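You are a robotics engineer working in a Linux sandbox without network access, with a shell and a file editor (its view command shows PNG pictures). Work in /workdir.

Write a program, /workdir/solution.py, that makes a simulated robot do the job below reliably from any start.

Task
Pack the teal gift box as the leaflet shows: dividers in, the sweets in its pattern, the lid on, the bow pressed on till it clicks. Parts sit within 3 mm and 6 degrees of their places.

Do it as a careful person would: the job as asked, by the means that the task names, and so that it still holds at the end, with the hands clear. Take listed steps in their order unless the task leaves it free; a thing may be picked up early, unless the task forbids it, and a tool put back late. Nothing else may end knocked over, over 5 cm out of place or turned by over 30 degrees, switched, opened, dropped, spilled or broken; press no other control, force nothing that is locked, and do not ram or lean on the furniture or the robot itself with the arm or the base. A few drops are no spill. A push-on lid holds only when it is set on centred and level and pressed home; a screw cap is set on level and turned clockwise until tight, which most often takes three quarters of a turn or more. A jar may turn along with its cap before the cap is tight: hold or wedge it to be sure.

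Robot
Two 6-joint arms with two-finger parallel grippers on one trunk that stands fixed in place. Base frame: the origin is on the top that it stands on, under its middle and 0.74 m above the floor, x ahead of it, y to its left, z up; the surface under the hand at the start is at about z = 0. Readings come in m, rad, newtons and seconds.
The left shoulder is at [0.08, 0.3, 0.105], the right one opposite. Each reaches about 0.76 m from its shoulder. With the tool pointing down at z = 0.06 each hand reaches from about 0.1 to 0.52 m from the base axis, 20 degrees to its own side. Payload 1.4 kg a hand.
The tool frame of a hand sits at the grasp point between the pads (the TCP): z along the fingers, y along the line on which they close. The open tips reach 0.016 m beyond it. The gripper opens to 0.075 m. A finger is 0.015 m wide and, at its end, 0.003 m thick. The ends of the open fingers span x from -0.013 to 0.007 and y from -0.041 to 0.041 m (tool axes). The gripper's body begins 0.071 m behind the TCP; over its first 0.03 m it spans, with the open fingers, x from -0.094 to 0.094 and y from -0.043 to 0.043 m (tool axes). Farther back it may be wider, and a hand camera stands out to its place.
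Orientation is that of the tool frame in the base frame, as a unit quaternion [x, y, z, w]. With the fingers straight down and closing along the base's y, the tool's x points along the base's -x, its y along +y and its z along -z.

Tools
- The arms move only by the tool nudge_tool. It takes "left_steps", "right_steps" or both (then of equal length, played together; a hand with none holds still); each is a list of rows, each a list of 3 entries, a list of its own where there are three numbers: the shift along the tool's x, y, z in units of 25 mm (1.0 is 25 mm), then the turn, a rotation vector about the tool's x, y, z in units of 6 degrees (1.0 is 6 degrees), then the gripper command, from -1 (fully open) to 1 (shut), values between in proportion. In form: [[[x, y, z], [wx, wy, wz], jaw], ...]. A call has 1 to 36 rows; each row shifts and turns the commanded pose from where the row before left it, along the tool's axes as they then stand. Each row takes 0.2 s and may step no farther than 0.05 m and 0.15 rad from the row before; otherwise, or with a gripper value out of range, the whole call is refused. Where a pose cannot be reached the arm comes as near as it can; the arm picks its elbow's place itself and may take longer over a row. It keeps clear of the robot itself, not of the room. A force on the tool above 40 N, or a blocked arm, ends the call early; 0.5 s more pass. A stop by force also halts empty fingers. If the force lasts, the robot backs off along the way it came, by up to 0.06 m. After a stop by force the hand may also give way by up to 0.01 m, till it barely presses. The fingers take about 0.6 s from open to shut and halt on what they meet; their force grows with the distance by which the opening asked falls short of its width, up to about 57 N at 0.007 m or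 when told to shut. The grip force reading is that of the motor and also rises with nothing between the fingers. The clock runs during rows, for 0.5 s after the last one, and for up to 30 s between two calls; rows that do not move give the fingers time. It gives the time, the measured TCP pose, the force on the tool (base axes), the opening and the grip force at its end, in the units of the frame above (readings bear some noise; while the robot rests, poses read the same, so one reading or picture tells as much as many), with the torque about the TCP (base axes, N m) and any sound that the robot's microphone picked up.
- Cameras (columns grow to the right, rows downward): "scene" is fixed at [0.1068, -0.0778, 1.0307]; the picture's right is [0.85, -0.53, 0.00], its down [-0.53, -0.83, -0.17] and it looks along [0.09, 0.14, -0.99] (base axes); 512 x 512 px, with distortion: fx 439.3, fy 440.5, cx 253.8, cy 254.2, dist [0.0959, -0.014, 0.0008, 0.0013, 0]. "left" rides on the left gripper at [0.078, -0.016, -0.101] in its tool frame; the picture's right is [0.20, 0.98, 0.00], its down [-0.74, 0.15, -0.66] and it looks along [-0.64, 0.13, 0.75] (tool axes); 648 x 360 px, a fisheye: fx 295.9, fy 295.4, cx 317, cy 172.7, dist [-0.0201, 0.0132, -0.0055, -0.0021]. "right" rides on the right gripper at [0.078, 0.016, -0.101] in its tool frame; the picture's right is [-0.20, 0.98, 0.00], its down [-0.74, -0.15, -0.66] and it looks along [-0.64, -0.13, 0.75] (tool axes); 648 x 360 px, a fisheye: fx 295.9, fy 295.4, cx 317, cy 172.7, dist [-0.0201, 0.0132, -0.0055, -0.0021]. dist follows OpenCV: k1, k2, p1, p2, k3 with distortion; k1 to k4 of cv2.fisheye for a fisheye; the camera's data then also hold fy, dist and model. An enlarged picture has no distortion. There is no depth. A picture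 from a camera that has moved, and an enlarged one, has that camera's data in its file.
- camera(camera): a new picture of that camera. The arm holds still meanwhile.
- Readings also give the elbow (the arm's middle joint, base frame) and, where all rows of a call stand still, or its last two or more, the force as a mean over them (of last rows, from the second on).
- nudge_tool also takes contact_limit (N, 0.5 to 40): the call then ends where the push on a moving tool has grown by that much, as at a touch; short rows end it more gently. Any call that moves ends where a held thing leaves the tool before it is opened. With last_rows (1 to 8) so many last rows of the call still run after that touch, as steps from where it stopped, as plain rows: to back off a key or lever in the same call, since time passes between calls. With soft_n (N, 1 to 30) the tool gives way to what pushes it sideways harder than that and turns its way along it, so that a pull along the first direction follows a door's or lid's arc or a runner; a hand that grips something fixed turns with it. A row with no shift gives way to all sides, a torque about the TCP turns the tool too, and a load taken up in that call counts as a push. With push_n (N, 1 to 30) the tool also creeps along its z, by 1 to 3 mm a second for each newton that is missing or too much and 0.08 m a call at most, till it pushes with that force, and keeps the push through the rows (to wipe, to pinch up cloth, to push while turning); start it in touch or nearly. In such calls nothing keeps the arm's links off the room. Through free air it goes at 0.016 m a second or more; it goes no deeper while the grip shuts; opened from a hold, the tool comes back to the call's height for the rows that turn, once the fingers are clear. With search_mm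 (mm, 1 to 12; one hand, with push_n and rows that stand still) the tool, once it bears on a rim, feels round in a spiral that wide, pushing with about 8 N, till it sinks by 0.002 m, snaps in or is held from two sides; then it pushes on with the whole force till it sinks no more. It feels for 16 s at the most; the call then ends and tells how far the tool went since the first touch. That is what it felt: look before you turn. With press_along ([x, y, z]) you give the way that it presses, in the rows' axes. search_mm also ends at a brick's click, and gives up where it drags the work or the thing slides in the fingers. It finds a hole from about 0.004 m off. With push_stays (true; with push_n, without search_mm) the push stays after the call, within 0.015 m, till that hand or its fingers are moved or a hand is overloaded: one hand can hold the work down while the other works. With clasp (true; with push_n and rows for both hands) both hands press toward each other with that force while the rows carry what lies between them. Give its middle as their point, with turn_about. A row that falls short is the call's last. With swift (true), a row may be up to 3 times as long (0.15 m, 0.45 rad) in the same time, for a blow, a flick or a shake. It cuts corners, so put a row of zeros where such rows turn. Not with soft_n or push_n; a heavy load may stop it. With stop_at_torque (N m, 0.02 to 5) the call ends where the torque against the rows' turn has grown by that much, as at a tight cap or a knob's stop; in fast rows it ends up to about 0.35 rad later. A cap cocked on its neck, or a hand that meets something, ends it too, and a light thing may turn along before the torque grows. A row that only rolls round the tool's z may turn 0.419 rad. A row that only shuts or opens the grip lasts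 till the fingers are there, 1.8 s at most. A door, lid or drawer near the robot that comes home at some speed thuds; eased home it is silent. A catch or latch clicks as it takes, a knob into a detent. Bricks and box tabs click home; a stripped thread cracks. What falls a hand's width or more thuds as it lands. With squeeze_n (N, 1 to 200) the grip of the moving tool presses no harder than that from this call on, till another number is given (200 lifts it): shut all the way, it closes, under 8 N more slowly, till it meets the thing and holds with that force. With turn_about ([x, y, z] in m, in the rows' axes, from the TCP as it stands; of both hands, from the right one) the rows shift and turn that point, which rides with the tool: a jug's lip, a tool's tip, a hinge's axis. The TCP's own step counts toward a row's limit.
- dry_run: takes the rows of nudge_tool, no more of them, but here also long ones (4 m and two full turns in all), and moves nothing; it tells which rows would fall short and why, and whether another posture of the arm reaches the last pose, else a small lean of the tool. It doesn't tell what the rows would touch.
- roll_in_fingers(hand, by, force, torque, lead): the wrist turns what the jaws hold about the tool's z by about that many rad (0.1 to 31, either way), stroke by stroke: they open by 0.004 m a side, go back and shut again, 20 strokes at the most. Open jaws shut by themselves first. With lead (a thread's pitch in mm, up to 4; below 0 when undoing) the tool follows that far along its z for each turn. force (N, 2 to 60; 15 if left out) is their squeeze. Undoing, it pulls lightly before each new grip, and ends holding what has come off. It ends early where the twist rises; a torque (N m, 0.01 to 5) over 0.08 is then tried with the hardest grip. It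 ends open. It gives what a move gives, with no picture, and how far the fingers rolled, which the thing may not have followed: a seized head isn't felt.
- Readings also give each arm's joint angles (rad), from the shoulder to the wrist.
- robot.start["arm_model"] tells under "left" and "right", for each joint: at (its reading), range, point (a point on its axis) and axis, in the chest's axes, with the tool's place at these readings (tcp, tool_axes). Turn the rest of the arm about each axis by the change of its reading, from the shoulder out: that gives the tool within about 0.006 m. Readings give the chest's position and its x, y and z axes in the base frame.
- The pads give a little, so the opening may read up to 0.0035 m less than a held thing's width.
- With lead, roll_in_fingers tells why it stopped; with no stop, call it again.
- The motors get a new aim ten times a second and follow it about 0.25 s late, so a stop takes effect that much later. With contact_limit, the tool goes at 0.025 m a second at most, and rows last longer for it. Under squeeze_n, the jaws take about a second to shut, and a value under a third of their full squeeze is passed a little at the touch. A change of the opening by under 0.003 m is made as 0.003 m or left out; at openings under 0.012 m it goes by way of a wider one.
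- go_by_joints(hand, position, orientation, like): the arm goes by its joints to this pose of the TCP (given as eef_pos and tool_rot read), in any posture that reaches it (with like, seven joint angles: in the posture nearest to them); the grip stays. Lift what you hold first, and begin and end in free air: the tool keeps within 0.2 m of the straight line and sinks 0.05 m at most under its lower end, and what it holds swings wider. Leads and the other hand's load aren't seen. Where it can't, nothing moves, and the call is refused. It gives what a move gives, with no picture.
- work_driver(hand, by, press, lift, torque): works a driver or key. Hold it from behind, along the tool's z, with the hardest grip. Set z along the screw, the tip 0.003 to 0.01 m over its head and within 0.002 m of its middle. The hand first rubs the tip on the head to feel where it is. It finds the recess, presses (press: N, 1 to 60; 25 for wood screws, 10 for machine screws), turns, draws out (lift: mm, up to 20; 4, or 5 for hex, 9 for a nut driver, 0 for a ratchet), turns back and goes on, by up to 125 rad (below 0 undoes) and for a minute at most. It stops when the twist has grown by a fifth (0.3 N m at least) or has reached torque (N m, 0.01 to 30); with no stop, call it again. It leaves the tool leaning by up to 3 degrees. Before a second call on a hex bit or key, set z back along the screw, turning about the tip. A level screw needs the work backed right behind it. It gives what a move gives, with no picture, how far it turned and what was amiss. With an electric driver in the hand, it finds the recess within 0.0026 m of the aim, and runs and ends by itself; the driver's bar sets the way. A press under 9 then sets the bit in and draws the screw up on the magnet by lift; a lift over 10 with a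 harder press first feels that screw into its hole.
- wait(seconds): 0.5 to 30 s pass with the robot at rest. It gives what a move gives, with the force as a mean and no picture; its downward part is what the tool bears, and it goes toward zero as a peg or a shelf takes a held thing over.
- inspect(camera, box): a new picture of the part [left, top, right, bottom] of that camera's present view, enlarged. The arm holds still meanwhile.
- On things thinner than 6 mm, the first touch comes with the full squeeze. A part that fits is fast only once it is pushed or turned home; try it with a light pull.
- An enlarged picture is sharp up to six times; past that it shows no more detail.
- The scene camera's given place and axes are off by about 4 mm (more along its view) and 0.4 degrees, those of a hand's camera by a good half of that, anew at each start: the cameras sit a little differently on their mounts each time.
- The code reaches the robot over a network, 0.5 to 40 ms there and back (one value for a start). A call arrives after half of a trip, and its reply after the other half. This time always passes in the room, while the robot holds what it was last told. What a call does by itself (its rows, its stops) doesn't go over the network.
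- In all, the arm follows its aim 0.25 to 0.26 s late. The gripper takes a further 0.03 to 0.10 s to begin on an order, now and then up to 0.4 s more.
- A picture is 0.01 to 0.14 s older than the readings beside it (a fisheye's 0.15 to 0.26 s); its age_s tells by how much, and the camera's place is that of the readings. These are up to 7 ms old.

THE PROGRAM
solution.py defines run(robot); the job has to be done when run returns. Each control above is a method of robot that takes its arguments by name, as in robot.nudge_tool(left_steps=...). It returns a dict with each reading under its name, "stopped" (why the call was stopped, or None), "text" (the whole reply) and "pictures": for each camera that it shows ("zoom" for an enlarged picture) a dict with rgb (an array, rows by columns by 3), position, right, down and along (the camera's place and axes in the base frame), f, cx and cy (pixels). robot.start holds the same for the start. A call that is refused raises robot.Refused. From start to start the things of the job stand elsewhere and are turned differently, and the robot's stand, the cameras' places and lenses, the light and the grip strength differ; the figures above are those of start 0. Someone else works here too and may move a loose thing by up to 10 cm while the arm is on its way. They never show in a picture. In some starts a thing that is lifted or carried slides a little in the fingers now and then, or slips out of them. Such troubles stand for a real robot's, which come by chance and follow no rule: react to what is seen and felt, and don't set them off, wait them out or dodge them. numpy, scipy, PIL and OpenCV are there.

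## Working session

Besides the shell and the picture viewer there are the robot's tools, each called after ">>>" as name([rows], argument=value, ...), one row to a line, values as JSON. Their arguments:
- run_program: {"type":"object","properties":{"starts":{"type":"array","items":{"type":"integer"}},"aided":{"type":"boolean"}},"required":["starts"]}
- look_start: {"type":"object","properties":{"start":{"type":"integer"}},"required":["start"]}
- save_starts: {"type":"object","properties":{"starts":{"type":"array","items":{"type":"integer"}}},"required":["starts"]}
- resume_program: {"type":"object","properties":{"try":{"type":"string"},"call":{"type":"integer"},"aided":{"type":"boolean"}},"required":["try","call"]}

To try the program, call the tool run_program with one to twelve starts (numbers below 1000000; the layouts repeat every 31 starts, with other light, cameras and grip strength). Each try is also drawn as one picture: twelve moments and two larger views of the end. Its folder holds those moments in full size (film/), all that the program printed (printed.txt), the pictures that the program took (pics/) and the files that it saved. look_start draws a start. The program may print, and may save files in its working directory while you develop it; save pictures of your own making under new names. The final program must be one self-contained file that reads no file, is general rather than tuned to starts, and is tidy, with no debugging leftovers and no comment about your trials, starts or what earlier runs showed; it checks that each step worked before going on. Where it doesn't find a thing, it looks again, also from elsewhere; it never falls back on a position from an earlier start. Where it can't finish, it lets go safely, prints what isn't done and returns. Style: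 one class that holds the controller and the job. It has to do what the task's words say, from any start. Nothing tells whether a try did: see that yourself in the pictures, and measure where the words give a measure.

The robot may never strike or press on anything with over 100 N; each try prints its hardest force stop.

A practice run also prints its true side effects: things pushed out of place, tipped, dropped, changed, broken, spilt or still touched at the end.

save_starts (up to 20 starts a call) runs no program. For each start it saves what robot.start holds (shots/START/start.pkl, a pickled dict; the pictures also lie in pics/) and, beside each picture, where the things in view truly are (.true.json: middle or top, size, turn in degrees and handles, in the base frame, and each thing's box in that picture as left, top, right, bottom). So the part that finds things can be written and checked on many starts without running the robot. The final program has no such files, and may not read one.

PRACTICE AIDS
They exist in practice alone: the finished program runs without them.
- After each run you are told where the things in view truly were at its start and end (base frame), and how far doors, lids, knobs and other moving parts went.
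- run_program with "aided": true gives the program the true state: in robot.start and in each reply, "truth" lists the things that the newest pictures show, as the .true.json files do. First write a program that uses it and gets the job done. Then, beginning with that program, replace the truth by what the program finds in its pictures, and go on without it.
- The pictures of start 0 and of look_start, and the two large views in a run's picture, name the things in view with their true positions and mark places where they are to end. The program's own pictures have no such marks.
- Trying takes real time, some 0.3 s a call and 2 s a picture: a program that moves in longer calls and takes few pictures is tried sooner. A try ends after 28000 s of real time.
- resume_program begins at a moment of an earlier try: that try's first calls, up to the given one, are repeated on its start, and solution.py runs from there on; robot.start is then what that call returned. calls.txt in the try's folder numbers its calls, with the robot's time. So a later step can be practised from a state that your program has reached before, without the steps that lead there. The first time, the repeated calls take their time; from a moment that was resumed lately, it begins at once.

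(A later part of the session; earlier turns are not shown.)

```bash
cd /workdir; cat src/c_kin.py src/d_parts.py src/e_find.py
```

```text
# ---------------------------------------------------------------- arm kinematics

JOINTS = [0, 1, 3, 4, 5, 6]


def make_chain(model, chest):
    """The six moving joints of an arm in the base frame."""
    axes = Rotation.from_matrix(np.array(model["tool_axes"]).T).as_matrix()
    return {"at": np.array(model["at"])[JOINTS], "range": np.array(model["range"])[JOINTS],
            "points": apply(chest, np.array(model["point"])[JOINTS]),
            "axes": unit(np.array(model["axis"])[JOINTS]) @ chest[:3, :3].T,
            "tool": chest @ pose(model["tcp"], axes)}


def forward(chain, angles):
    """The tool's pose, and each joint's point and axis, at these joint angles."""
    R, shift = np.eye(3), np.zeros(3)
    points, axes = np.empty((6, 3)), np.empty((6, 3))
    for k, turn in enumerate(chain["axes"] * (angles - chain["at"])[:, None]):
        points[k], axes[k] = R @ chain["points"][k] + shift, R @ chain["axes"][k]
        R = R @ cv2.Rodrigues(turn)[0]
        shift = points[k] - R @ chain["points"][k]
    return pose(shift, R) @ chain["tool"], points, axes


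def jacobian(T, points, axes):
    return np.vstack([np.cross(axes, T[:3, 3] - points).T, axes.T])


def solve_angles(chain, goal, angles=None):
    """Joint angles that put the tool at the goal, or None where it is too far off."""
    if angles is None:
        way, known = goal[:2, 3] - chain["points"][0, :2], chain["tool"][:2, 3] - chain["points"][0, :2]
        swing = wrap(np.arctan2(way[1], way[0]) - np.arctan2(known[1], known[0]))
        angles = np.array([chain["at"][0] + swing * chain["axes"][0, 2], 0.2, 1.7, 1.1, np.pi / 2, 0.0])
        angles[5] = gap(goal, forward(chain, angles)[0])[3:] @ forward(chain, angles)[2][5]
    for _ in range(25):
        T, points, axes = forward(chain, angles)
        error = gap(goal, T)
        if norm(error) < 2e-5:
            return np.r_[angles[:5], wrap(angles[5])]
        J = jacobian(T, points, axes)
        step = np.linalg.solve(J.T @ J + 1e-6 * np.eye(6), J.T @ error)
        angles = angles + step * min(1.0, 0.6 / np.abs(step).max())
    return None


def joint_room(chain, angles):
    """How far the joint nearest to a limit is from it; a nearly straight elbow counts as one."""
    if angles is None:
        return -1.0
    room = np.minimum(angles - chain["range"][:, 0], chain["range"][:, 1] - angles)
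    return min(room.min(), 0.5 * (angles[2] - 0.45))


def pointing_down(position, yaw, lean=0.0):
    """A tool that points down with its camera looking toward yaw, leant so the tips point that way."""
    return pose(position, UP * yaw) @ pose(turn=(0, np.pi - lean, 0))


# ---------------------------------------------------------------- the parts and the hand

def slab(*levels):
    """A solid through level rectangles, each given as half length, half width and height in mm."""
    return solid([(i * a * MM, j * b * MM, z * MM) for a, b, z in levels for i in (-1, 1) for j in (-1, 1)])


def lathe(levels, sides=20):
    """A round solid through level circles, each given as radius and height in mm."""
    turns = np.arange(sides) * 2 * np.pi / sides
    return solid([(r * MM * np.cos(a), r * MM * np.sin(a), z * MM) for r, z in levels for a in turns])


def upright(profile, thickness):
    """A plate that stands on the x axis, from the corners (x, z) of its face in mm."""
    return solid([(x * MM, side * thickness / 2 * MM, z * MM) for x, z in profile for side in (-1, 1)])


def divider_shape(half, notches, notched_up):
    """A divider, with its origin in the middle of its lower edge."""
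    cuts = [-half] + [x + side * 1.9 for x in notches for side in (-1, 1)] + [half]
    pieces = [[(-half + 1.2, 0), (half - 1.2, 0), (half, 1.2), (half, 9), (-half, 9), (-half, 1.2)]]
    for a, b in zip(cuts[::2], cuts[1::2]):
        bevels = [(1.2, 16.8) if abs(x) == half else (1.7, 15.0) for x in (a, b)]
        pieces.append([(a, 8), (b, 8), (b, bevels[1][1]), (b - bevels[1][0], 18),
                       (a + bevels[0][0], 18), (a, bevels[0][1])])
    return [upright([(x, z if notched_up else 18 - z) for x, z in piece], 3.0) for piece in pieces]


def loop_ring(count, width, profile):
    """Ribbon loops in a ring, from the corners (radius, height) of a loop's side view in mm."""
    return [placed(flat(0, 0, 2 * np.pi * k / count), [upright(profile, width)])[0] for k in range(count)]


def wire_frame(half_length, half_width, height):
    """The four thin lines of a level rectangle, given in mm."""
    return [placed(flat(x * MM, y * MM), [slab((a, b, height - 0.15), (a, b, height + 0.15))])[0] for side in (-1, 1)
            for x, y, a, b in ((side * half_length, 0, 0.15, half_width), (0, side * half_width, half_length, 0.15))]


def finger_shapes(opening, margin=0.0):
    """Both fingers in the tool frame, grown by a margin in mm."""
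    levels = [(15.8 + margin, -5.5, 0.0, 2.85), (-12, -25, 0.25, 7.55), (-38, -47, 2.3, 18.4)]
    if margin:
        levels.append((-50, -57, 3.2, 23.0))
    return [solid([(x * MM, side * (opening / 2 + y * MM), z * MM) for z, back, inner, outer in pair
                   for x in (6.3 + margin, back - margin) for y in (inner - margin, outer + margin)])
            for pair in zip(levels, levels[1:]) for side in (-1, 1)]


PALM = placed(pose((-0.023, 0, 0)), [slab((37, 90, -42), (37, 90, -70)), slab((37, 50, -70), (37, 50, -200))])
BOX = [slab((101, 77.5, 0), (101.5, 78, 0.5), (101.5, 78, 4), (101, 77.5, 4.5)),
       slab((96.5, 73.1, 1), (96.5, 73.1, 23.6), (95, 71.55, 26))]
DIVIDERS = {"long": divider_shape(92.0, (-47, 0, 47), True), "short": divider_shape(68.5, (-23.5, 23.5), False)}
SWEET = [lathe([(14.7 * np.cos(a), 14.2 + 14.9 * np.sin(a)) for a in np.radians([-20, 0, 18, 36, 54, 70, 85])]),
         lathe([(13.0, 0.0), (16.8, 10.3)])]
STUD = [lathe([(9, 38.1), (9, 52), (7.55, 54.2)], 12)]
LID_LINES = wire_frame(100.2, 76.85, 37.3) + wire_frame(100.15, 76.65, 2.0)
BOW = (loop_ring(8, 10.0, [(4, 3.7), (19.1, 7), (20.2, 7.2), (21.4, 8.2), (22.2, 9.8), (22.5, 11.5), (22.1, 13),
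                           (21.3, 13.8), (20.1, 13.7)])
       + loop_ring(6, 8.5, [(3, 13.4), (16.3, 22.7), (16.9, 23.6), (16.8, 25.2), (16.2, 27.2), (15.1, 29),
                            (13.9, 30.2), (12.9, 30.3), (12.3, 29.4)])
       + [lathe([(12.2, 0), (14.5, 1.7), (9, 13)])])
CAMERA_HOUSING = placed(pose((0.07, 0, 0)), [slab((25, 35, -87), (25, 35, -130))])
HAND_CORNERS = MM * np.array([(10, 66, -42), (10, -66, -42), (-50, 60, -42), (-50, -60, -42), (97, -16, -87)])
BOX_WALLS = [placed(flat(x * MM, y * MM), [slab((a, b, 0), (a, b, 26))])[0]
             for x, y, a, b in ((94.5, 0, 2, 73), (-94.5, 0, 2, 73), (0, 71, 96.5, 2), (0, -71, 96.5, 2))]
POLE = [slab((50, 50, 0), (50, 50, 90))]
FINGER_TIP = 0.0158
BALL = 0.0142
FLOOR = 0.005
FLANGE = 0.0045
LID_TOP = 0.038
PITCH = 0.047
PATTERN = ["CKPC", "KPPK", "CPKC"]
FLAVOURS = {"C": "chocolate", "K": "coconut", "P": "pink"}


# ---------------------------------------------------------------- finding things anywhere on the table

TABLE = (np.array([0.0, -0.62]), np.array([0.60, 0.68]))


def top_view(pictures, height, cell, bounds=TABLE):
    """Pictures laid flat on a level plane, the sharpest on top: rows run along y, columns along x."""
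    xs, ys = (np.arange(low, high, cell) for low, high in zip(*bounds))
    points = np.stack(np.broadcast_arrays(xs[None], ys[:, None], height), -1)
    rgb, sharpness = np.zeros(points.shape, np.uint8), np.zeros(points.shape[:2])
    for picture in pictures:
        local = apply(inv(picture["camera"]), points[::4, ::4])
        pixels, depth = (cv2.resize(a, None, fx=4, fy=4)[2:len(ys) + 2, 2:len(xs) + 2]
                         for a in (np.pad(b, ((0, 1), (0, 1), (0, 0)), "edge").astype(np.float32)
                                   for b in (project(picture, local), local)))
        sharp = picture["f"] / norm(depth) ** 2 * in_view(picture, pixels, 2) * (depth[..., 2] > 0.3 * norm(depth))
        if "hidden" in picture:
            sharp *= cv2.remap(picture["hidden"], pixels, None, cv2.INTER_NEAREST) == 0
        better = sharp > sharpness
        rgb[better] = cv2.remap(picture["rgb"], pixels, None, cv2.INTER_LINEAR)[better]
        sharpness[better] = sharp[better]
    seen = sharpness > 0
    rgb[~seen] = np.median(rgb[seen], axis=0) if seen.any() else 0
    return {"rgb": rgb, "seen": seen, "points": points + np.r_[cell / 2, cell / 2, 0], "cell": cell}


def stencil(view, yaw, half_length, half_width, size):
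    """A square mask that shows a rectangle of this size in mm, turned by yaw."""
    steps = np.arange(-size, size + 1) * view["cell"] / MM
    x, y = np.meshgrid(steps, steps)
    along, across = x * np.cos(yaw) + y * np.sin(yaw), y * np.cos(yaw) - x * np.sin(yaw)
    inside = np.minimum(half_length - np.abs(along), half_width - np.abs(across))
    return np.clip(inside * MM / view["cell"] + 0.5, 0, 1).astype(np.float32)


def patches(view, mask, close, trim, least):
    """The patches of a mask that lie wholly in view, each with its middle, size in mm and yaw.

    Gaps up to twice close are filled first, and then strands up to twice trim are dropped.
    """
    mask = mask.astype(np.uint8)
    for operation, radius in ((cv2.MORPH_CLOSE, close), (cv2.MORPH_OPEN, trim)):
        disc = cv2.getStructuringElement(cv2.MORPH_ELLIPSE, (2 * radius + 1,) * 2)
        mask = cv2.morphologyEx(mask, operation, disc)
    labels, _ = ndimage.label(mask)
    fringe = ndimage.binary_dilation(~view["seen"], iterations=3, border_value=1)
    found = []
    for label, window in enumerate(ndimage.find_objects(labels), 1):
        inside = labels[window] == label
        if inside.sum() >= least and not fringe[window][inside].any():
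            points = view["points"][window][inside][:, :2]
            middle, sizes, angle = cv2.minAreaRect((points / MM).astype(np.float32))
            found.append(SimpleNamespace(
                middle=np.array(middle) * MM, length=max(sizes), width=min(sizes), area=inside.sum(),
                yaw=(angle + 90 * (sizes[1] > sizes[0])) * DEG))
    return found


def round_patches(view, mask, close, trim, low, high):
    """Middles of the patches that a round thing makes, also seen at a slant; the roundest first."""
    found = [p for p in patches(view, mask, close, trim, 0.5 * low ** 2)
             if low < p.width < high and p.length < 2.6 * p.width and p.area > 0.65 * p.length * p.width]
    return [p.middle for p in sorted(found, key=lambda p: p.length / p.width)]


def find_box(pictures):
    """The pose at which the box's rim best suits the teal in the pictures."""
    view = top_view(pictures, 0.015, 3 * MM)
    teal = (tint(view, "veiled teal") > 0).astype(np.float32)
    best = (0.25, [])
    for yaw in np.arange(0, np.pi, 3 * DEG):
        inner, outer, around = (stencil(view, yaw, 99 + k, 75.5 + k, 50) for k in (-10, 0, 12))
        rim, ring = outer - inner, around - outer
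        score = cv2.filter2D(teal, -1, rim / rim.sum() - ring / ring.sum(), borderType=cv2.BORDER_CONSTANT)
        spot = np.unravel_index(score.argmax(), score.shape)
        if score[spot] > best[0]:
            best = (score[spot], [flat(*view["points"][spot][:2], yaw)])
    return {"box": best[1]}


def find_dividers(pictures):
    view = top_view(pictures, 0.019, MM)
    streaks = patches(view, tint(view, "gold") > 0, 3, 0, 300)
    return {kind: [flat(*p.middle, p.yaw, 0.008) for p in streaks
                   if -10 < p.length - length < 28 and p.width < 34 and p.area > 2.4 * p.length]
            for kind, length in (("long", 184), ("short", 137))}


def find_lid(pictures):
    """The lid is clear, so it is found by its gold stud."""
    view = top_view(pictures, 0.041, MM)
    return {"lid": [flat(*xy) for xy in round_patches(view, tint(view, "gold") > 0, 3, 1, 10, 25)]}


def find_bow(pictures):
    view = top_view(pictures, 0.012, MM)
    return {"bow": [flat(*xy) for xy in round_patches(view, tint(view, "red") > 0, 4, 5, 38, 60)]}


def find_sweets(pictures, bounds=TABLE):
    """Sweets are round patches that are dark brown, pink or speckled."""
    view = top_view(pictures, 0.018, MM, bounds)
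    red, green, blue = np.moveaxis(cv2.GaussianBlur(view["rgb"].astype(np.float32), (0, 0), 1.5), 2, 0)
    other = (tint(view, "teal") > 0) | (tint(view, "gold") > 0)
    pink = ((red - green) / (red + green + 12) > 0.17) & (blue > np.maximum(0.92 * green, 0.36 * red))
    pink &= red > 0.7 * np.median(red)
    dark = (green < 0.42 * np.median(green)) & (red > green) & (red < 2.2 * green) & ~pink
    shade = np.log(view["rgb"].sum(2, dtype=np.float32) + 30)
    grain = cv2.medianBlur(np.abs(shade - cv2.medianBlur(shade, 5)), 5)
    speckled = (grain > max(0.012, 2.5 * np.median(grain[view["seen"]]))) & ~dark & ~pink & ~other
    speckled &= green > 0.6 * np.median(green)
    dark &= green < 0.6 * cv2.medianBlur(view["rgb"][..., 1], 71)
    find_sweets.view = dict(view, masks=[dark, speckled, pink])  #dev
    return {kind: [flat(*xy, 0, 0.004) for xy in round_patches(view, mask, 2, 7, 21, 40)]
            for kind, mask in (("chocolate", dark), ("coconut", speckled), ("pink", pink))}


def flavour_at(picture, middle):
    """The flavour of the sweet whose ball has this middle in the camera's frame."""
    spots = np.stack(np.meshgrid(*[np.linspace(-7, 7, 15) * MM] * 2, 0), -1) + middle
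    red, green, blue = np.median(sample(tint(picture, "rgb"), project(picture, spots)).reshape(-1, 3), axis=0)
    light = np.percentile(picture["rgb"][..., 1], 75)
    flavour_at.last = (red, green, blue, light)  #dev
    if red < 0.55 * light and blue < 0.95 * green:
        return "chocolate"
    return "pink" if red > 1.45 * green else "coconut"


# ---------------------------------------------------------------- the leaflet's steps

def part_kind(name, finder, places, **traits):
    """How a kind of part is found, seen, held and set down. Lengths among the traits are in mm.

    marks: solids that a hand's camera fits, with their colour and whether they need a close-up;
    turns: how many turned poses are alike where it is taken and where it is put; holds: the x and yaw
    at which the fingers may take it; tips: their height on it; opening, parting: of the fingers
    before and after; entry: the straight way down to its place; radius: what a turn's error acts on.
    """
    usual = {"holds": [(0, 0)], "squeeze": 200, "radius": 0, "press": 0, "travel": 95, "yaw_step": None,
             "found_within": spread((5, 5, 0.5), 0.1), "slides_within": spread((1.5, 0.3, 1.5), 1),
             "lands_within": spread(1.5, (0.3, 1, 1))}
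    return SimpleNamespace(name=name, finder=finder, places=places, shape=traits["marks"][0][0], **{**usual, **traits})


def divider_kind(name, half, offsets, places):
    return part_kind(name, find_dividers, places, marks=[(DIVIDERS[name], "gold", False)], turns=(2, 2),
                     holds=[(x, 0) for x in offsets], tips=7, width=3, opening=24, parting=16, top=18, entry=27, radius=half,
                     found_within=spread((6, 5, 0.4), (0.3, 0.3, 2)),
                     slides_within=spread((2, 0.3, 2), (0.7, 2, 0.5)))


def sweet_kind(flavour):
    cells = [flat((column - 1.5) * PITCH, (1 - row) * PITCH, 0, FLOOR) for row, letters in enumerate(PATTERN)
             for column, letter in enumerate(letters) if FLAVOURS[letter] == flavour]
    return part_kind(flavour, find_sweets, cells, marks=[(SWEET, "rough", True)], turns=(24, 24),
                     tips=14, width=28, opening=46, parting=34, squeeze=3, top=29.5, entry=26,
                     lands_within=spread((2, 2, 0.3), 0.1), slides_within=spread((1.2, 0.3, 1.2), (1, 4, 1)))


STEPS = [
    divider_kind("long", 92, (-35, 35, 72), [flat(0, side * PITCH / 2, 0, FLOOR) for side in (-1, 1)]),
    divider_kind("short", 68, (-9, 37), [flat(k * PITCH, 0, np.pi / 2, FLOOR) for k in (0, -1, 1)]),
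    sweet_kind("chocolate"), sweet_kind("coconut"), sweet_kind("pink"),
    part_kind("lid", find_lid, [flat(0, 0, 0, FLANGE)], marks=[(STUD, "gold", True), (LID_LINES, "trim", False)],
              turns=(2, 2), holds=[(0, yaw) for yaw in range(15, 180, 30)], yaw_step=5, tips=41, width=17.4, opening=40, parting=34,
              top=54, entry=33, radius=100, press=10, travel=115, slides_within=spread((1.5, 1.5, 1.5), 1.5)),
    part_kind("bow", find_bow, [flat(0, 0, 0, FLANGE + LID_TOP)], marks=[(BOW, "red", True)],
              turns=(2, 12), holds=[(0, yaw) for yaw in range(0, 180, 45)], yaw_step=15, tips=4, width=45, opening=64, parting=60,
              top=30, entry=34, press=30, travel=105, slides_within=spread((1.5, 1, 1.5), 2))]
```

```bash
cd /workdir; cat src/f_robot.py
```

```text
# ---------------------------------------------------------------- the controller and the job

HANDS = ("left", "right")
FULL_OPENING = 0.075
DEAD_BAND = np.array([6.5, 10.3, 7.5, 7.5, 6.3, 6.3]) * 1e-3
DITHER = np.array([9, 12, -11, 7.5, 5, 9]) * 1e-3
ASIDE = {"left": [(95, 0.13), (135, 0.26), (95, 0.13)], "right": [(95, 0.12), (105, 0.125), (60, 0.13)]}
SLOTS = {"left": slice(0, 30), "right": slice(30, 60), "scene": slice(60, 66),
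         "box": slice(66, 72), "part": slice(72, 78)}
ARM_ERRORS = np.array([[0.03, 0.02, 0.02, 0.03, 0.03, 0.035],
                       [0.0, 0.03, 0.03, 0.15, 0.15, 0.15],
                       [0.001, 0.001, 0.0015, 0.006, 0.006, 0.0],
                       [0.0012, 0.0012, 0.0012, 0.007, 0.007, 0.005],
                       [0.002, 0.002, 0.002, 0.005, 0.005, 0.005]])
OFFSET, SAG, BASE, LOCAL, MOUNT = range(5)


class Unfinished(Exception):
    """The job cannot be finished."""


class GiftBoxPacker:
    """Moves the arms, keeps track of where things truly are, and packs the box.

    The arms are not where they read. One Kalman filter therefore estimates each arm's errors
    (joint offsets, sag, its base, a rest that holds near the last look only, its camera's mount)
    together with the scene camera, the box and the part that is being worked on.
    """

    def __init__(self, robot):
        self.robot, self.reading = robot, robot.start
        chest = pose(self.reading["chest position"], np.array(self.reading["chest axes"]).T)
        self.arms = {}
        for hand in HANDS:
            self.arms[hand] = arm = SimpleNamespace(
                chain=make_chain(self.reading["arm_model"][hand], chest), jaw=-1.0, aside=False,
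                mount=inv(self.read_pose(hand)) @ given_pose(self.reading["pictures"][hand]))
            self.rebase(hand)
            arm.looked_from = arm.aim
        self.state = np.zeros(78)
        self.covariance = np.diag(np.r_[np.tile(ARM_ERRORS.ravel(), 2), np.zeros(18)] ** 2)
        self.anchors = {}
        self.assume("scene", given_pose(self.reading["pictures"]["scene"]), spread((4, 4, 8), 0.4))
        self.assume("box", np.eye(4), spread(1, 1))
        self.assume("part", np.eye(4), spread(1, 1))
        self.kind, self.holder, self.origin, self.clicked = STEPS[0], None, None, False
        self.views, self.looks, self.packed, self.failures, self.vacated = [], 0, [], [], []

    # ------------------------------------------------------------ where things are

    def read_pose(self, hand):
        turn = Rotation.from_quat(self.reading[hand + "_tool_rot"]).as_matrix()
        return pose(self.reading[hand + "_eef_pos"], turn)

    def read_angles(self, hand):
        coarse = np.array(self.reading[hand + "_joint angles"])[JOINTS]
        fine = solve_angles(self.arms[hand].chain, self.read_pose(hand), coarse)
        return coarse if fine is None else fine

    def opening(self, hand):
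        return self.reading[hand + "_opening"]

    def kinship(self, hand, angles):
        """How much of the error that the last look found still holds at these joint angles."""
        return np.exp(-(norm(angles - self.arms[hand].looked_from) / 0.9) ** 2)

    def tool(self, hand, angles=None, state=None):
        """The true pose of the tool at these joint readings (the present ones if left out)."""
        chain = self.arms[hand].chain
        angles = self.read_angles(hand) if angles is None else angles
        errors = (self.state if state is None else state)[SLOTS[hand]].reshape(5, 6)
        T, points, axes = forward(chain, angles)
        lever = -np.cross(axes, apply(T, (-0.03, 0, -0.08)) - points)[:, 2]
        T = forward(chain, angles + errors[OFFSET] + errors[SAG] * lever)[0]
        foot = pose(chain["points"][0])
        return moved(stepped(foot, errors[BASE]) @ inv(foot) @ T, errors[LOCAL] * self.kinship(hand, angles))

    def mount(self, hand, state=None):
        return stepped(self.arms[hand].mount, (self.state if state is None else state)[SLOTS[hand]][24:])

    def estimate(self, slot, state=None):
        """The pose of the scene camera, the box or the part; a held part's is in its tool's frame."""
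        return stepped(self.anchors[slot], (self.state if state is None else state)[SLOTS[slot]])

    def camera(self, name, angles=None, state=None):
        if name == "scene":
            return self.estimate("scene", state)
        return self.tool(name, angles, state) @ self.mount(name, state)

    def assume(self, slot, T, covariance):
        """Starts the estimate of a pose anew."""
        index = SLOTS[slot]
        self.anchors[slot], self.state[index] = T, 0
        self.covariance[index], self.covariance[:, index] = 0, 0
        self.covariance[index, index] = covariance

    def doubt(self, slot, covariance):
        self.covariance[SLOTS[slot], SLOTS[slot]] += covariance

    def angles_for(self, hand, goal):
        """Joint readings at which the tool is truly at the goal, or None if that is out of reach."""
        chain = self.arms[hand].chain
        angles = solve_angles(chain, goal)
        for _ in range(3):
            if joint_room(chain, angles) < -0.15:
                return None
            aim = forward(chain, angles)[0] @ inv(self.tool(hand, angles)) @ goal
            angles = solve_angles(chain, aim, angles)
        return angles if joint_room(chain, angles) > 0.025 else None

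    # ------------------------------------------------------------ looking

    def picture(self, name, box=None):
        reply = self.robot.camera(camera=name) if box is None else self.robot.inspect(camera=name, box=box)
        picture = dict(reply["pictures"][name if box is None else "zoom"])
        picture["cx"], picture["cy"] = picture["cx"] - 0.5, picture["cy"] - 0.5
        if name in HANDS:
            self.carry_errors_over(name)
        picture["camera"] = self.camera(name)
        return picture

    def enlarged(self, name, point, radius):
        """An enlarged picture of what lies within this radius of a point in the base frame."""
        lens = self.robot.start["pictures"][name]
        size = np.array(lens["rgb"].shape[1::-1])
        local = apply(inv(self.camera(name)), point)
        half = int(np.clip(lens["f"] * radius / norm(local), size[0] / 12, size[1] / 2))
        middle = np.clip(project(lens, local), half, size - half).astype(int)
        return self.picture(name, np.r_[middle - half, middle + half].tolist())

    def carry_errors_over(self, hand):
        """Lets the local part of an arm's error fade with the way gone since its last look."""
        angles = self.read_angles(hand)
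        if np.array_equal(angles, self.arms[hand].looked_from):
            return
        kept = self.kinship(hand, angles)
        index = slice(SLOTS[hand].start + 18, SLOTS[hand].start + 24)
        self.state[index] *= kept
        self.covariance[index] *= kept
        self.covariance[:, index] *= kept
        self.covariance[index, index] += (1 - kept ** 2) * np.diag(ARM_ERRORS[LOCAL] ** 2) + spread(0.6, 0.15)
        self.arms[hand].looked_from = angles

    def arm_shapes(self, hand):
        """Rough solids round an arm and its hand, in the base frame."""
        T, joints, _ = forward(self.arms[hand].chain, self.read_angles(hand))
        cube = np.array(list(itertools.product((-0.038, 0.038), repeat=3)))
        return ([solid(np.r_[a + cube, b + cube]) for a, b in zip(joints, joints[1:])]
                + placed(T, finger_shapes(self.opening(hand), 10) + PALM + CAMERA_HOUSING))

    def blockers(self, name):
        """What of the robot hides a camera's view, in that camera's frame."""
        if name == "scene":
            return placed(inv(self.camera(name)), POLE + self.arm_shapes("left") + self.arm_shapes("right"))
        return placed(inv(self.mount(name)), finger_shapes(self.opening(name), 1.5) + PALM)

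    def measure(self, seen, pictures, solids, colour, blockers, least=0.55, floor=(0.15, 0.1)):
        """Fits solids whose pose in the camera is seen(state), and takes a good fit into the filter.

        The floor is the part of the fit's error, in mm and degrees, that no count of edges removes.
        """
        guess = seen(self.state)
        slopes = np.column_stack([step_of(inv(guess) @ seen(self.state + 1e-5 * e))
                                  for e in np.eye(len(self.state))]) / 1e-5
        prior = slopes @ self.covariance @ slopes.T + spread(0.01, 0.005)
        fit = fit_outline(pictures, solids, colour, guess, 2 * prior, blockers)
        self.note("fit", fit=fit, guess=guess, prior=prior, colour=colour, pictures=pictures, solids=solids, blockers=blockers)  #dev
        if fit["share"] < least or fit["count"] < 15:
            return False
        noise = np.linalg.inv(fit["information"] + 1e-6 * np.linalg.inv(prior)) + spread(*floor)
        innovation = step_of(inv(guess) @ fit["pose"])
        innovation += np.linalg.inv(fit["information"] + 1e-6 * np.linalg.inv(prior)) @ np.linalg.solve(2 * prior, innovation)
        weights = np.linalg.inv(prior + noise)
        if innovation @ weights @ innovation > 60:
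            self.note("surprise", value=innovation @ weights @ innovation)  #dev
            return False
        target = stepped(guess, prior @ weights @ innovation)
        for _ in range(2):
            miss = step_of(inv(seen(self.state)) @ target)
            self.state += self.covariance @ slopes.T @ np.linalg.solve(prior, miss)
        self.covariance -= self.covariance @ slopes.T @ weights @ slopes @ self.covariance
        return True

    def in_camera(self, name, slot, angles=None, state=None):
        """The pose of the box or the part in a camera's frame."""
        if slot == "part" and self.holder == name:
            return inv(self.mount(name, state)) @ self.estimate(slot, state)
        return inv(self.camera(name, angles, state)) @ self.estimate(slot, state)

    def sight(self, name, pictures, slot, solids, colour, in_box=(), **options):
        """Measures the box or the part in pictures that this camera has just taken.

        Solids that stand in the box, given in its frame, are known to hide what is behind them.
        """
        angles = self.read_angles(name) if name in HANDS else None
        blockers = self.blockers(name) + placed(self.in_camera(name, "box"), in_box)
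        if slot == "box" and self.holder == name:
            blockers += placed(self.in_camera(name, "part"), self.kind.shape)
        return self.measure(lambda state: self.in_camera(name, slot, angles, state),
                            pictures, solids, colour, blockers, **options)

    def sight_fingers(self, hand, picture):
        """Finds how the camera sits on its hand from the outline of the fingers."""
        return self.measure(lambda state: inv(self.mount(hand, state)), [picture],
                            finger_shapes(self.opening(hand)), "dark",
                            placed(inv(self.mount(hand)), PALM), least=0.4)

    # ------------------------------------------------------------ moving

    def rebase(self, hand):
        """Takes the present reading for the commanded pose."""
        arm = self.arms[hand]
        arm.aim = self.read_angles(hand)
        arm.command = forward(arm.chain, arm.aim)[0]

    def play(self, paths, **options):
        """Plays joint paths, given by hand, as rows; tells whether they ran to their end."""
        rows = {hand: self.rows_for(hand, path) for hand, path in paths.items()}
        count = max(len(steps) for steps in rows.values())
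        for hand, steps in rows.items():
            steps += [[[0, 0, 0], [0, 0, 0], self.arms[hand].jaw]] * (count - len(steps))
        for first in range(0, count, 36):
            self.reading = self.robot.nudge_tool(
                **{hand + "_steps": steps[first:first + 36] for hand, steps in rows.items()}, **options)
            self.clicked |= "click" in self.reading["text"].lower()
            if self.reading["stopped"] or "out of reach" in self.reading["text"]:
                self.note("stopped", why=self.reading["stopped"], text=[l for l in self.reading["text"].split("\n") if ": [" not in l and len(l) > 30])  #dev
                for hand in paths:
                    self.rebase(hand)
                return False
        return True

    def rows_for(self, hand, path):
        arm, rows = self.arms[hand], []
        for angles in path:
            step = gap(forward(arm.chain, angles)[0], arm.command)
            parts = int(max(norm(step[:3]) / 0.04, norm(step[3:]) / 0.125, np.abs(angles - arm.aim).max() / 0.25)) + 1
            for between in np.linspace(arm.aim, angles, parts + 1)[1:]:
                T = forward(arm.chain, between)[0]
                step = step_of(inv(arm.command) @ T)
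                rows.append([(step[:3] / 0.025).tolist(), (step[3:] / (6 * DEG)).tolist(), arm.jaw])
                arm.command = T
            arm.aim = angles
        return rows

    def sweep(self, hand, start, end, pace):
        """A joint path that swings the tool about the arm's foot and keeps what it holds level."""
        chain = self.arms[hand].chain
        A, B = forward(chain, start)[0], forward(chain, end)[0]
        foot, swing = chain["points"][0], (end[0] - start[0]) * chain["axes"][0, 2]
        turn = swing + (end[5] - start[5]) * chain["axes"][5, 2]
        turn += wrap(yaw_of(B @ inv(A)) - turn)
        tip = rotvec(inv(A) @ pose(turn=-turn * UP) @ B)
        reach = apply(pose(turn=-swing * UP), B[:3, 3] - foot) + foot - A[:3, 3]
        length = norm(reach) + abs(swing) * norm(B[:2, 3] - foot[:2])
        count = int(max(length / pace, (abs(turn) + norm(tip)) / 0.09)) + 2
        path = [start]
        for share in 0.5 - 0.5 * np.cos(np.linspace(0, np.pi, count + 1)[1:]):
            position = apply(pose(foot, share * swing * UP), A[:3, 3] + share * reach - foot)
            goal = pose(position, (pose(turn=share * turn * UP) @ A @ pose(turn=share * tip))[:3, :3])
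            angles = solve_angles(chain, goal, path[-1])
            path.append(angles if joint_room(chain, angles) > 0.02 else start + share * (end - start))
        return path[1:-1] + [end]

    def line(self, hand, start, end, pace):
        """A straight path, commanded ahead by each joint's friction so that it stays straight."""
        chain = self.arms[hand].chain
        A, B = forward(chain, start)[0], forward(chain, end)[0]
        step = gap(B, A)
        path, last = [], start
        for share in np.linspace(0, 1, int(norm(step[:3]) / pace) + 2)[1:]:
            angles = solve_angles(chain, moved(A, share * step), last)
            last = start + share * (end - start) if angles is None else angles
            lead = DEAD_BAND * np.clip(2 * (last - start) / DEAD_BAND, -1, 1)
            path.append(np.clip(last + lead, chain["range"][:, 0] + 0.01, chain["range"][:, 1] - 0.01))
        return path + [path[-1], end]

    def overhead(self, hand, T, height):
        """Joint angles for this pose lifted to a height, drawn toward the arm's foot if need be."""
        inward = unit(np.r_[self.arms[hand].chain["points"][0, :2] - T[:2, 3], 0])
        for pull in np.arange(0, 0.2, 0.01):
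            angles = self.angles_for(hand, moved(T, UP * max(0, height - T[2, 3]) + pull * inward))
            if angles is not None:
                return angles
        return self.arms[hand].aim

    def folded(self, hand, swing, radius):
        """The pose of a tool at this radius from its arm's foot, swung outward by so many degrees."""
        foot = self.arms[hand].chain["points"][0]
        yaw = np.sign(foot[1]) * swing * DEG
        return pointing_down((foot[0] + radius * np.cos(yaw), foot[1] + radius * np.sin(yaw), 0.11), yaw)

    def route(self, hand, goal, aside=False):
        """The joint path to a goal, by way of a clear height unless it is close by.

        An arm swings aside and back folded in, which keeps it within the table's bounds.
        """
        arm, end = self.arms[hand], self.angles_for(hand, goal)
        if end is None:
            return None
        here = self.tool(hand, arm.aim)
        step = gap(goal, here)
        stops = [arm.aim, end]
        if norm(step[:2]) > 0.05 or norm(step[3:]) > 0.3:
            between = [here, self.folded(hand, 20, 0.13), goal] if aside != arm.aside else [here, goal]
            stops[1:1] = [self.overhead(hand, T, self.kind.travel * MM) for T in between]
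        arm.aside = aside
        return [angles for a, b in zip(stops, stops[1:]) if np.abs(a - b).max() > 1e-3
                for angles in self.sweep(hand, a, b, 0.024)] + [end]

    def go(self, hand, goal):
        """Moves to a goal and shakes the joints, ever less, so that they rest free of friction."""
        path = None if goal is None else self.route(hand, goal)
        if path is None:
            return False
        end = path.pop()
        shakes = [end + DITHER * size * (-1) ** k for k, size in enumerate(np.linspace(2.1, 0.7, 7))]
        done = self.play({hand: path + shakes + [end] * 3})
        self.rebase(hand)
        return done

    def glide(self, hand, goal, pace=0.006, **options):
        """Moves in a straight line, as into or out of a tight place."""
        end = self.angles_for(hand, goal)
        return end is not None and self.play({hand: self.line(hand, self.arms[hand].aim, end, pace)}, **options)

    def set_jaw(self, hand, opening):
        self.arms[hand].jaw = float(np.clip(1 - 2 * opening / FULL_OPENING, -1, 1))

    def grip(self, hand, opening, **options):
        self.set_jaw(hand, opening)
        self.play({hand: [self.arms[hand].aim] * 2}, **options)

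    def facing(self, hand, point):
        """The yaw from the arm's foot toward a point."""
        way = point[:2] - self.arms[hand].chain["points"][0, :2]
        return np.arctan2(way[1], way[0])

    def press(self, hand, force, **options):
        """Pushes straight down with this force."""
        down = self.read_pose(hand)[:3, :3].T @ -UP
        self.play({hand: [self.arms[hand].aim] * 14}, push_n=force, press_along=down.tolist(), **options)
        self.note("press", text=self.reading["text"][:1200].replace("\n"," | "))  #dev
        self.rebase(hand)

    def park(self, *hands, stance=0):
        """Takes these arms clear of the work: an empty one aside, a laden one back over its source."""
        paths = {}
        for hand in hands:
            laden = hand == self.holder
            goal = raised(self.tool(hand, self.origin), 0.05) if laden else self.folded(hand, *ASIDE[hand][stance])
            if norm(gap(goal, self.tool(hand))[:3]) > 0.025:
                paths[hand] = self.route(hand, goal, not laden) or [self.arms[hand].aim]
        if paths:
            self.play(paths)
```

```bash
cd /workdir; cat src/g_job.py
```

```text
    # ------------------------------------------------------------ finding things

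    def view_pose(self, hand, point, roll=0.0, height=0.09, nearest=0.0):
        """A pose within reach from which the hand's camera sees a point, or None."""
        facing = self.facing(hand, point)
        for back in np.arange(nearest, 0.3, 0.02):
            for lean in (0, 12 * DEG, 24 * DEG):
                yaw = facing + roll * max(0, 1 - back / 0.12)
                spot = point[:2] - back * np.array([np.cos(facing), np.sin(facing)])
                goal = pointing_down(np.r_[spot, height], yaw, lean)
                if self.strain(hand, goal, 0) < np.inf:
                    return goal
        return None

    def add_view(self, name, pictures):
        """Keeps pictures for the finders, masked where the robot is in the way or the view is flat."""
        for picture in pictures:
            picture["hidden"] = shadow(picture, self.blockers(name))
        if name != "scene" or not self.views or self.views[-1].name != "scene":
            self.views.append(SimpleNamespace(name=name, pictures=[], gone=[]))
        self.views[-1].pictures += pictures
        self.views[-1].finds = {}

    def view_from_above(self, stance):
        """Takes enlarged pictures of the whole table, with the arms swung aside."""
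        self.park(*HANDS, stance=stance)
        lens = self.robot.start["pictures"]["scene"]
        table = np.stack(np.meshgrid(np.linspace(0.08, 0.52, 12), np.linspace(-0.52, 0.58, 28), 0), -1)
        pixels = project(lens, apply(inv(self.camera("scene")), table.reshape(-1, 3)))
        size = int(0.36 * lens["rgb"].shape[0])
        corners = itertools.product(np.linspace(0, lens["rgb"].shape[0] - size, 3).astype(int), repeat=2)
        self.add_view("scene", [self.picture("scene", np.r_[corner, np.add(corner, size)].tolist()) for corner in corners
                                if (np.abs(pixels - corner - size / 2).max(1) < 0.42 * size).any()])

    def view_from_hand(self, hand):
        """Takes pictures of the table with a free hand's camera, from several places."""
        if hand == self.holder:
            return
        self.park(*set(HANDS) - {hand})
        self.set_jaw(hand, FULL_OPENING)
        foot = self.arms[hand].chain["points"][0]
        for radius, facing, yaw in ((0.15, 15, 40), (0.3, 10, 45), (0.3, 0, 0), (0.34, -30, -20),
                                    (0.34, -55, -55), (0.19, -45, -45), (0.17, 0, 0)):
            facing, yaw = np.sign(foot[1]) * DEG * np.array([facing, yaw])
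            spot = foot[:2] + radius * np.array([np.cos(facing), np.sin(facing)])
            if self.go(hand, pointing_down(np.r_[spot, 0.135], yaw)):
                self.add_view(hand, [self.picture(hand)])

    def forget_views(self):
        self.views, self.looks = [], 0

    def finds(self, finder, name):
        """What the present views show of this name, less what has been taken since."""
        found = []
        for view in self.views:
            if finder not in view.finds:
                for picture in view.pictures * (view.name == "scene"):
                    picture["camera"] = self.camera("scene")
                view.finds[finder] = finder(view.pictures)
            for T in view.finds[finder][name]:
                if all(norm(gap(T, other)[:2]) > 0.018 for other in found + view.gone):
                    found.append(T)
        return found

    def search(self, finder, name, count=1, wanted=lambda T: True):
        """Finds things of a name, in ever more thorough looks over the table till there are that many."""
        looks = [(self.view_from_above, 1), (self.view_from_above, 2)] + [(self.view_from_hand, h) for h in HANDS]
        while True:
            found = list(filter(wanted, self.finds(finder, name)))
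            self.note("search", name=name, looks=self.looks, found=np.array([T[:2, 3] * 1e3 for T in found]).round().tolist())  #dev
            if len(found) >= count or self.looks == len(looks):
                return found
            look, argument = looks[self.looks]
            look(argument)
            self.looks += 1

    def in_box(self, T):
        return (np.abs(apply(inv(self.estimate("box")), T[:3, 3])[:2]) < (0.1, 0.077)).all()

    def loose_parts(self, count):
        """Where parts of the present kind lie that are not yet packed."""
        def unpacked(T):
            if self.kind.shape is not SWEET:
                return not self.in_box(T)
            return all(norm(gap(self.estimate("box") @ place, T)[:2]) > 0.025
                       for kind, place in self.packed if kind.shape is SWEET)

        return self.search(self.kind.finder, self.kind.name, count, unpacked)

    def locate_box(self):
        """Finds the box anew, wherever it is, and keeps its ends as they were."""
        self.forget_views()
        found = self.search(find_box, "box")
        if not found:
            raise Unfinished("the box is not to be found")
        yaw = yaw_of(self.estimate("box"))
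        T = flat(*found[0][:2, 3], yaw + wrap(yaw_of(found[0]) - yaw, np.pi))
        self.assume("box", T, spread((10, 10, 0.3), (0.05, 0.05, 3)))
        self.sight("scene", [self.enlarged("scene", T[:3, 3], 0.16)], "box", *self.box_mark(), least=0.4)

    # ------------------------------------------------------------ close looks

    def wide_picture(self, hand):
        return self.picture(hand, [144, 0, 504, 360])

    def contents(self):
        """The solids that stand in the box, in its frame."""
        return [s for kind, place in self.packed for s in placed(place, kind.shape)]

    def box_mark(self):
        """The solids by which the box is measured, and their colour: its lid's stud once that is on."""
        for kind, place in self.packed:
            if kind.name == "lid":
                return placed(place, STUD), "gold"
        return BOX, "veiled teal" if self.kind.name == "lid" else "teal"

    def sight_box(self, hand, wide):
        """Measures the box; if it is not quite where it was, then once more with more doubt."""
        solids, colour = self.box_mark()
        pictures = ([self.picture(hand), wide] if solids is BOX else
                    [self.enlarged(hand, apply(self.estimate("box"), UP * 0.05), 0.07)])
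        sweets = [s for kind, place in self.packed if kind.shape is SWEET for s in placed(place, SWEET)]
        for shift, turn in ((0.2, 0.1), (6, 3)):
            self.doubt("box", spread((shift, shift, 0), (0, 0, turn)))
            if self.sight(hand, pictures, "box", solids, colour, sweets, least=0.5):
                return True
        return False

    def part_pose(self):
        return self.estimate("part") if self.holder is None else self.tool(self.holder) @ self.estimate("part")

    def sight_part(self, hand, wide=None, any_yaw=False):
        """Measures the part by each of its marks; the last mark decides whether it was seen."""
        for solids, colour, close in self.kind.marks:
            middle = apply(self.part_pose(), np.concatenate([s["corners"] for s in solids]).mean(0))
            picture = self.enlarged(hand, middle, 0.07) if close else wide or self.wide_picture(hand)
            if any_yaw and self.kind.yaw_step and solids is self.kind.marks[-1][0]:
                self.find_yaw(hand, picture, solids, colour)
            seen = self.sight(hand, [picture], "part", solids, colour, BOX_WALLS + self.contents(), least=0.45)
        if seen and solids is SWEET:
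            seen = flavour_at(picture, apply(self.in_camera(hand, "part"), UP * BALL)) == self.kind.name
            self.note("flavour", ok=seen, rgb=np.array(flavour_at.last))  #dev
        return seen

    def find_yaw(self, hand, picture, solids, colour):
        """Tries every yaw of the part, and starts its estimate anew from the best."""
        step, guess = self.kind.yaw_step, self.in_camera(hand, "part")
        doubt = self.covariance[SLOTS["part"], SLOTS["part"]] + spread(1.5, (0.3, 0.3, step / 2))
        doubt[:2, :2] = np.eye(2) * doubt[0, 0] * (1 if len(self.kind.marks) == 1 else 0.2)
        _, best = max((search_outline(picture, solids, colour, guess @ flat(0, 0, yaw * DEG), doubt,
                                      self.blockers(hand), 1000) for yaw in range(0, 180, step)), key=lambda pair: pair[0])
        T = self.camera(hand) @ best
        self.assume("part", flat(*T[:2, 3], yaw_of(T), self.estimate("part")[2, 3]), spread((2, 2, 0.5), (0.1, 0.1, 2)))

    def calibrate(self, hand):
        """Learns an arm's errors from its fingers and from views of the box."""
        views = [(0, FULL_OPENING), (-75 * DEG, 0.03), (75 * DEG, 0.055)]
        for _ in range(6):
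            self.park(*set(HANDS) - {hand})
            self.set_jaw(hand, views[0][1])
            self.go(hand, self.view_pose(hand, self.estimate("box")[:3, 3], views[0][0]))
            wide = self.wide_picture(hand)
            self.sight_fingers(hand, wide)
            if not self.sight_box(hand, wide):
                self.locate_box()
            elif views.pop(0) and not views:
                return

    # ------------------------------------------------------------ planning

    def elbow_room(self, hand, T):
        """How far the hand at this pose is from the arms' shoulders and the camera's pole."""
        corners = apply(T, HAND_CORNERS * (1, 1 if hand == "left" else -1, 1))
        posts = [(-0.035, 0)] + [arm.chain["points"][0, :2] for arm in self.arms.values()]
        needed = np.interp(corners[:, 2], (0.095, 0.14, 0.19), (0.068, 0.052, 0.03))
        return (norm(corners[:, None, :2] - posts).min(1) - needed).min()

    def strain(self, hand, T, clearance=0.04):
        """How awkward it is to hold the tool at a pose and this far above it; infinite if it cannot be."""
        chain = self.arms[hand].chain
        roll = abs(wrap(yaw_of(T) + np.pi - self.facing(hand, T[:3, 3])))
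        space = self.elbow_room(hand, T)
        if roll > 2.3 or space < 0.008 or not 0.08 < norm(T[:2, 3] - chain["points"][0, :2]) < 0.62:
            return np.inf
        low = self.angles_for(hand, T)
        room = min(joint_room(chain, low), joint_room(chain, self.angles_for(hand, raised(T, clearance))))
        if room < 0.06:
            return np.inf
        space = min(space, self.elbow_room(hand, forward(chain, low)[0]))
        return np.inf if space < 0.008 else 6 * max(0, 0.25 - room) + 0.1 * roll + 70 * max(0, 0.03 - space)

    def easiest(self, hand, T, turns, grasp):
        """Among the turned poses that are alike for a part, the easiest to reach, with its strain."""
        facing = self.facing(hand, T[:3, 3]) + np.pi
        options = sorted((T @ flat(0, 0, 2 * np.pi * k / turns) for k in range(turns)),
                         key=lambda option: abs(wrap(yaw_of(option @ grasp) - facing)))
        best = (np.inf, options[0])
        for option in options[:max(2, turns // 2)]:
            cost = self.strain(hand, option @ grasp) + self.setbacks(hand, option @ grasp)
            best = min(best, (cost, option), key=lambda pair: pair[0])
            if cost < 0.15:
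                break
        return best

    def setbacks(self, hand, T):
        """The cost of a tool pose near which tries have failed; the more alike, the higher."""
        steps = [(other == hand, gap(T, tried)) for other, tried in self.failures]
        return sum(1 + same * (1 + 2 * (norm(step[3:]) < 0.1)) for same, step in steps if norm(step[:2]) < 0.02)

    def ways(self, sources, goals):
        """For each source and goal, the easiest way to carry the part from the one to the other."""
        kind = self.kind
        ways = [[SimpleNamespace(cost=np.inf) for _ in goals] for _ in sources]
        for lean, hand, (x, yaw) in itertools.product(np.radians([0, 10, -10, 19, -19, 27]), HANDS, kind.holds):
            toll = 1.5 * abs(lean) + 0.006 * max(0, x)
            if max(way.cost for row in ways for way in row) < toll or (lean < 0 and x > 50):
                continue
            grasp = pointing_down((x * MM, 0, kind.tips * MM), yaw * DEG, lean) @ pose((0, 0, -FINGER_TIP))
            picks = [self.easiest(hand, T, kind.turns[0], grasp) for T in sources]
            puts = [self.easiest(hand, T, kind.turns[1], grasp) for T in goals]
            for (i, pick), (j, put) in itertools.product(enumerate(picks), enumerate(puts)):
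                cost = pick[0] + put[0] + toll + 2 * norm(gap(pick[1], put[1])[3:]) * (kind.name == "lid")
                if cost < ways[i][j].cost:
                    ways[i][j] = SimpleNamespace(cost=cost, hand=hand, grasp=grasp, source=pick[1], goal=put[1], index=j)
        return ways

    def choose(self, sources, places):
        """The way to the first place that can be served, with the parts shared out best; None if none can."""
        ways = self.ways(sources, [self.estimate("box") @ place for place in places])
        costs = np.minimum([[way.cost for way in row] for row in ways], 100)
        pairs = [(j, i) for i, j in zip(*optimize.linear_sum_assignment(costs)) if costs[i, j] < 100]
        return ways[min(pairs)[1]][min(pairs)[0]] if pairs else None

    # ------------------------------------------------------------ taking and placing

    def settle(self, hand, aim, hover, look, tolerance):
        """Hovers over the pose that aim gives, looking and correcting till the tool is right above it."""
        for attempt in range(6):
            if not (self.go(hand, raised(aim(), hover * MM)) and look()):
                return False
            miss = gap(raised(aim(), hover * MM), self.tool(hand))
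            error = norm(miss[:2]) / MM + self.kind.radius * norm(miss[3:]) + 0.2 * abs(miss[2]) / MM
            self.note("settle", miss=np.r_[miss[:3] * 1e3, miss[3:] / DEG], error=error)  #dev
            if error < tolerance * (1 + 0.2 * attempt):
                return True
        return False

    def stand_off(self, hand, T, back, up):
        """Moves to a look at where the tool is to go, from behind and above as far as there is room."""
        for shift in (back, back / 2, 0):
            goal = moved(T, shift * flat(0, 0, yaw_of(T))[:3, 0] + up * UP)
            if self.strain(hand, goal, 0) < (np.inf if shift == 0 else 1.2):
                return self.go(hand, goal)
        return self.go(hand, raised(T, 0.04))

    def spot(self, way):
        """Looks from a distance whether the part is where it was found, and how it lies."""
        self.park(*set(HANDS) - {way.hand})
        self.assume("part", way.source, self.kind.found_within)
        self.set_jaw(way.hand, FULL_OPENING)
        return self.stand_off(way.hand, way.source @ way.grasp, 0.04, 0.045) and self.sight_part(way.hand, any_yaw=True)

    def holds(self, hand):
        return max(0.3, self.kind.width - 5) < self.opening(hand) / MM < self.kind.width + 10

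    def take(self, way):
        """Picks the part up; tells whether it is in the hand."""
        hand, kind = way.hand, self.kind
        self.park(*set(HANDS) - {hand})
        self.assume("part", way.source, kind.found_within / 2)
        self.set_jaw(hand, (kind.parting + 2 if self.in_box(way.source) else kind.opening) * MM)

        def aim():
            return self.estimate("part") @ way.grasp

        if not self.settle(hand, aim, kind.top - kind.tips + 9, lambda: self.sight_part(hand), 1.8):
            return False
        if self.glide(hand, aim()):
            self.note("down", miss=gap(aim(), self.tool(hand))[:3] * 1e3, part=self.estimate("part"), F=self.reading[hand + "_force"])  #dev
            self.grip(hand, 0, squeeze_n=kind.squeeze)
            held = inv(self.tool(hand)) @ self.estimate("part")
            turn = pose(turn=(0, rotvec(held @ way.grasp)[1], 0)) @ inv(way.grasp)
            middle = apply(held, (0, 0, kind.tips * MM)) * (1, 0, 1)
            self.assume("part", pose(middle, turn[:3, :3]) @ pose((0, 0, -kind.tips * MM)), kind.slides_within / 9)
            self.holder, self.origin = hand, self.arms[hand].aim
            self.note("grip", opening=self.opening(hand) * 1e3, F=self.reading[hand + "_grip_force"], held=self.estimate("part") @ way.grasp)  #dev
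            if self.holds(hand) and self.rise(hand) and self.holds(hand):
                return True
        self.release(hand)
        return False

    def rise(self, hand):
        return self.glide(hand, raised(self.tool(hand, self.arms[hand].aim), 0.03))

    def release(self, hand):
        """Lets go and draws the hand straight up; the part is then looked for where it was left."""
        self.assume("part", self.part_pose(), self.kind.lands_within)
        self.holder = None
        self.grip(hand, self.kind.parting * MM, squeeze_n=200)
        self.rise(hand)

    def put_back(self):
        """Sets what a hand still holds down where it was taken from, and lets go."""
        hand = self.holder
        if hand and self.holds(hand):
            self.go(hand, raised(self.tool(hand, self.origin), 0.03))
            self.glide(hand, self.tool(hand, self.origin))
        if hand:
            self.release(hand)

    def sight_held(self, hand, wide):
        """Measures how the part sits in the fingers, allowing ever more for a slide."""
        for allowance in (0.3, 12):
            self.doubt("part", allowance * self.kind.slides_within)
            if self.holds(hand) and self.sight_part(hand, wide):
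                return True
        return False

    def put(self, hand, place):
        """Sets the held part down at a place that is given in the box's frame; tells whether it did."""
        kind, sighted = self.kind, SimpleNamespace(box=True)

        def aim():
            return self.estimate("box") @ place @ inv(self.estimate("part"))

        def look():
            wide = self.wide_picture(hand)
            sighted.box = self.sight_box(hand, wide)
            return sighted.box and self.sight_held(hand, wide)

        for _ in range(3):
            place = inv(self.estimate("box")) @ self.easiest(
                hand, self.estimate("box") @ place, kind.turns[1], inv(self.estimate("part")))[1]
            if (self.stand_off(hand, aim(), 0.02, (kind.entry + 12) * MM) and look()
                    and self.settle(hand, aim, kind.entry, look, 1.0)):
                break
            self.failures.append((hand, aim()))
            if not self.holds(hand):
                return False
            if not sighted.box:
                self.locate_box()
        else:
            return False
        self.note("held", held=self.estimate("part"), opening=self.opening(hand) * 1e3)  #dev
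        self.clicked = False
        self.glide(hand, raised(aim(), -0.5 * MM), 0.004)
        self.note("down", miss=gap(aim(), self.tool(hand))[:3] * 1e3, F=self.reading[hand + "_force"])  #dev
        if kind.press:
            self.press(hand, kind.press, **({"search_mm": 4} if kind.name == "bow" else {}))
            self.note("pressed", miss=gap(aim(), self.tool(hand))[:3] * 1e3, F=self.reading[hand + "_force"], clicked=self.clicked)  #dev
        self.release(hand)
        return True

    def check(self, hand, place):
        """Looks at the part that was just set down: None if it is not seen, else whether it sits well."""
        kind, left_at = self.kind, inv(self.estimate("box")) @ self.estimate("part")
        if kind.shape is SWEET:
            left_at = flat(*left_at[:2, 3], 0, FLOOR)
        self.set_jaw(hand, FULL_OPENING if kind.name == "bow" else 0.06)
        self.go(hand, self.tool(hand))
        for attempt, roll in enumerate((0, 50, -50)):
            if attempt:
                self.go(hand, self.view_pose(hand, apply(self.estimate("box"), place[:3, 3]), roll * DEG,
                                             place[2, 3] + (kind.top + 35) * MM))
            wide = self.wide_picture(hand)
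            if kind.name != "bow" and not self.sight_box(hand, wide):
                self.locate_box()
                continue
            self.assume("part", self.estimate("box") @ left_at, (1 + 3 * attempt) * kind.lands_within)
            if self.sight_part(hand, wide):
                miss = step_of(inv(self.estimate("box") @ place) @ self.estimate("part"))
                tilt = np.arccos(min(1.0, self.estimate("part")[2, 2]))
                self.note("check", miss=miss[:3] * 1e3, tilt=tilt / DEG)  #dev
                return norm(miss[:2]) < 2.2 * MM and abs(miss[2]) + kind.radius * MM * tilt < 3.0 * MM
        return None

    def fetch(self, sources, places):
        """Picks up one of the parts; gives the hand and the index of its place, or None if that fails."""
        way = self.choose(sources, places) if sources else None
        if way is None:
            return None
        found, index = way.source, way.index
        self.note("plan", kind=self.kind.name, hand=way.hand, cost=way.cost, grasp=way.grasp, source=way.source, index=index)  #dev
        if self.spot(way):
            way = self.choose([self.estimate("part")], [places[index]]) or way
            if self.take(way):
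                for view in self.views:
                    view.gone.append(found)
                return way.hand, index
        self.failures.append((way.hand, way.source @ way.grasp))
        return None

    def pack_all(self, kind):
        """Brings a part of this kind to each of its places."""
        self.kind, self.failures = kind, []
        places, astray = list(kind.places), []
        for _ in range(2 * len(places) + 4):
            fetched = self.fetch(astray or self.loose_parts(len(places)), places)
            astray = []
            if fetched and self.put(fetched[0], places[fetched[1]]):
                hand, index = fetched
                sits = self.check(hand, places[index])
                if sits or (sits is None and kind.name == "bow"):
                    self.packed.append((kind, inv(self.estimate("box")) @ self.estimate("part")))
                    places.pop(index)
                    if not places:
                        return
                    continue
                if sits is False:
                    astray = [self.estimate("part")]
                    continue
            self.note("failed", fetched=fetched)  #dev
            self.put_back()
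            self.forget_views()
        raise Unfinished(f"{len(places)} of the {kind.name} parts could not be placed")

    def pack(self):
        self.locate_box()
        for hand in HANDS[::-1]:
            self.calibrate(hand)
        for kind in STEPS:
            self.pack_all(kind)
        self.park(*HANDS)
```

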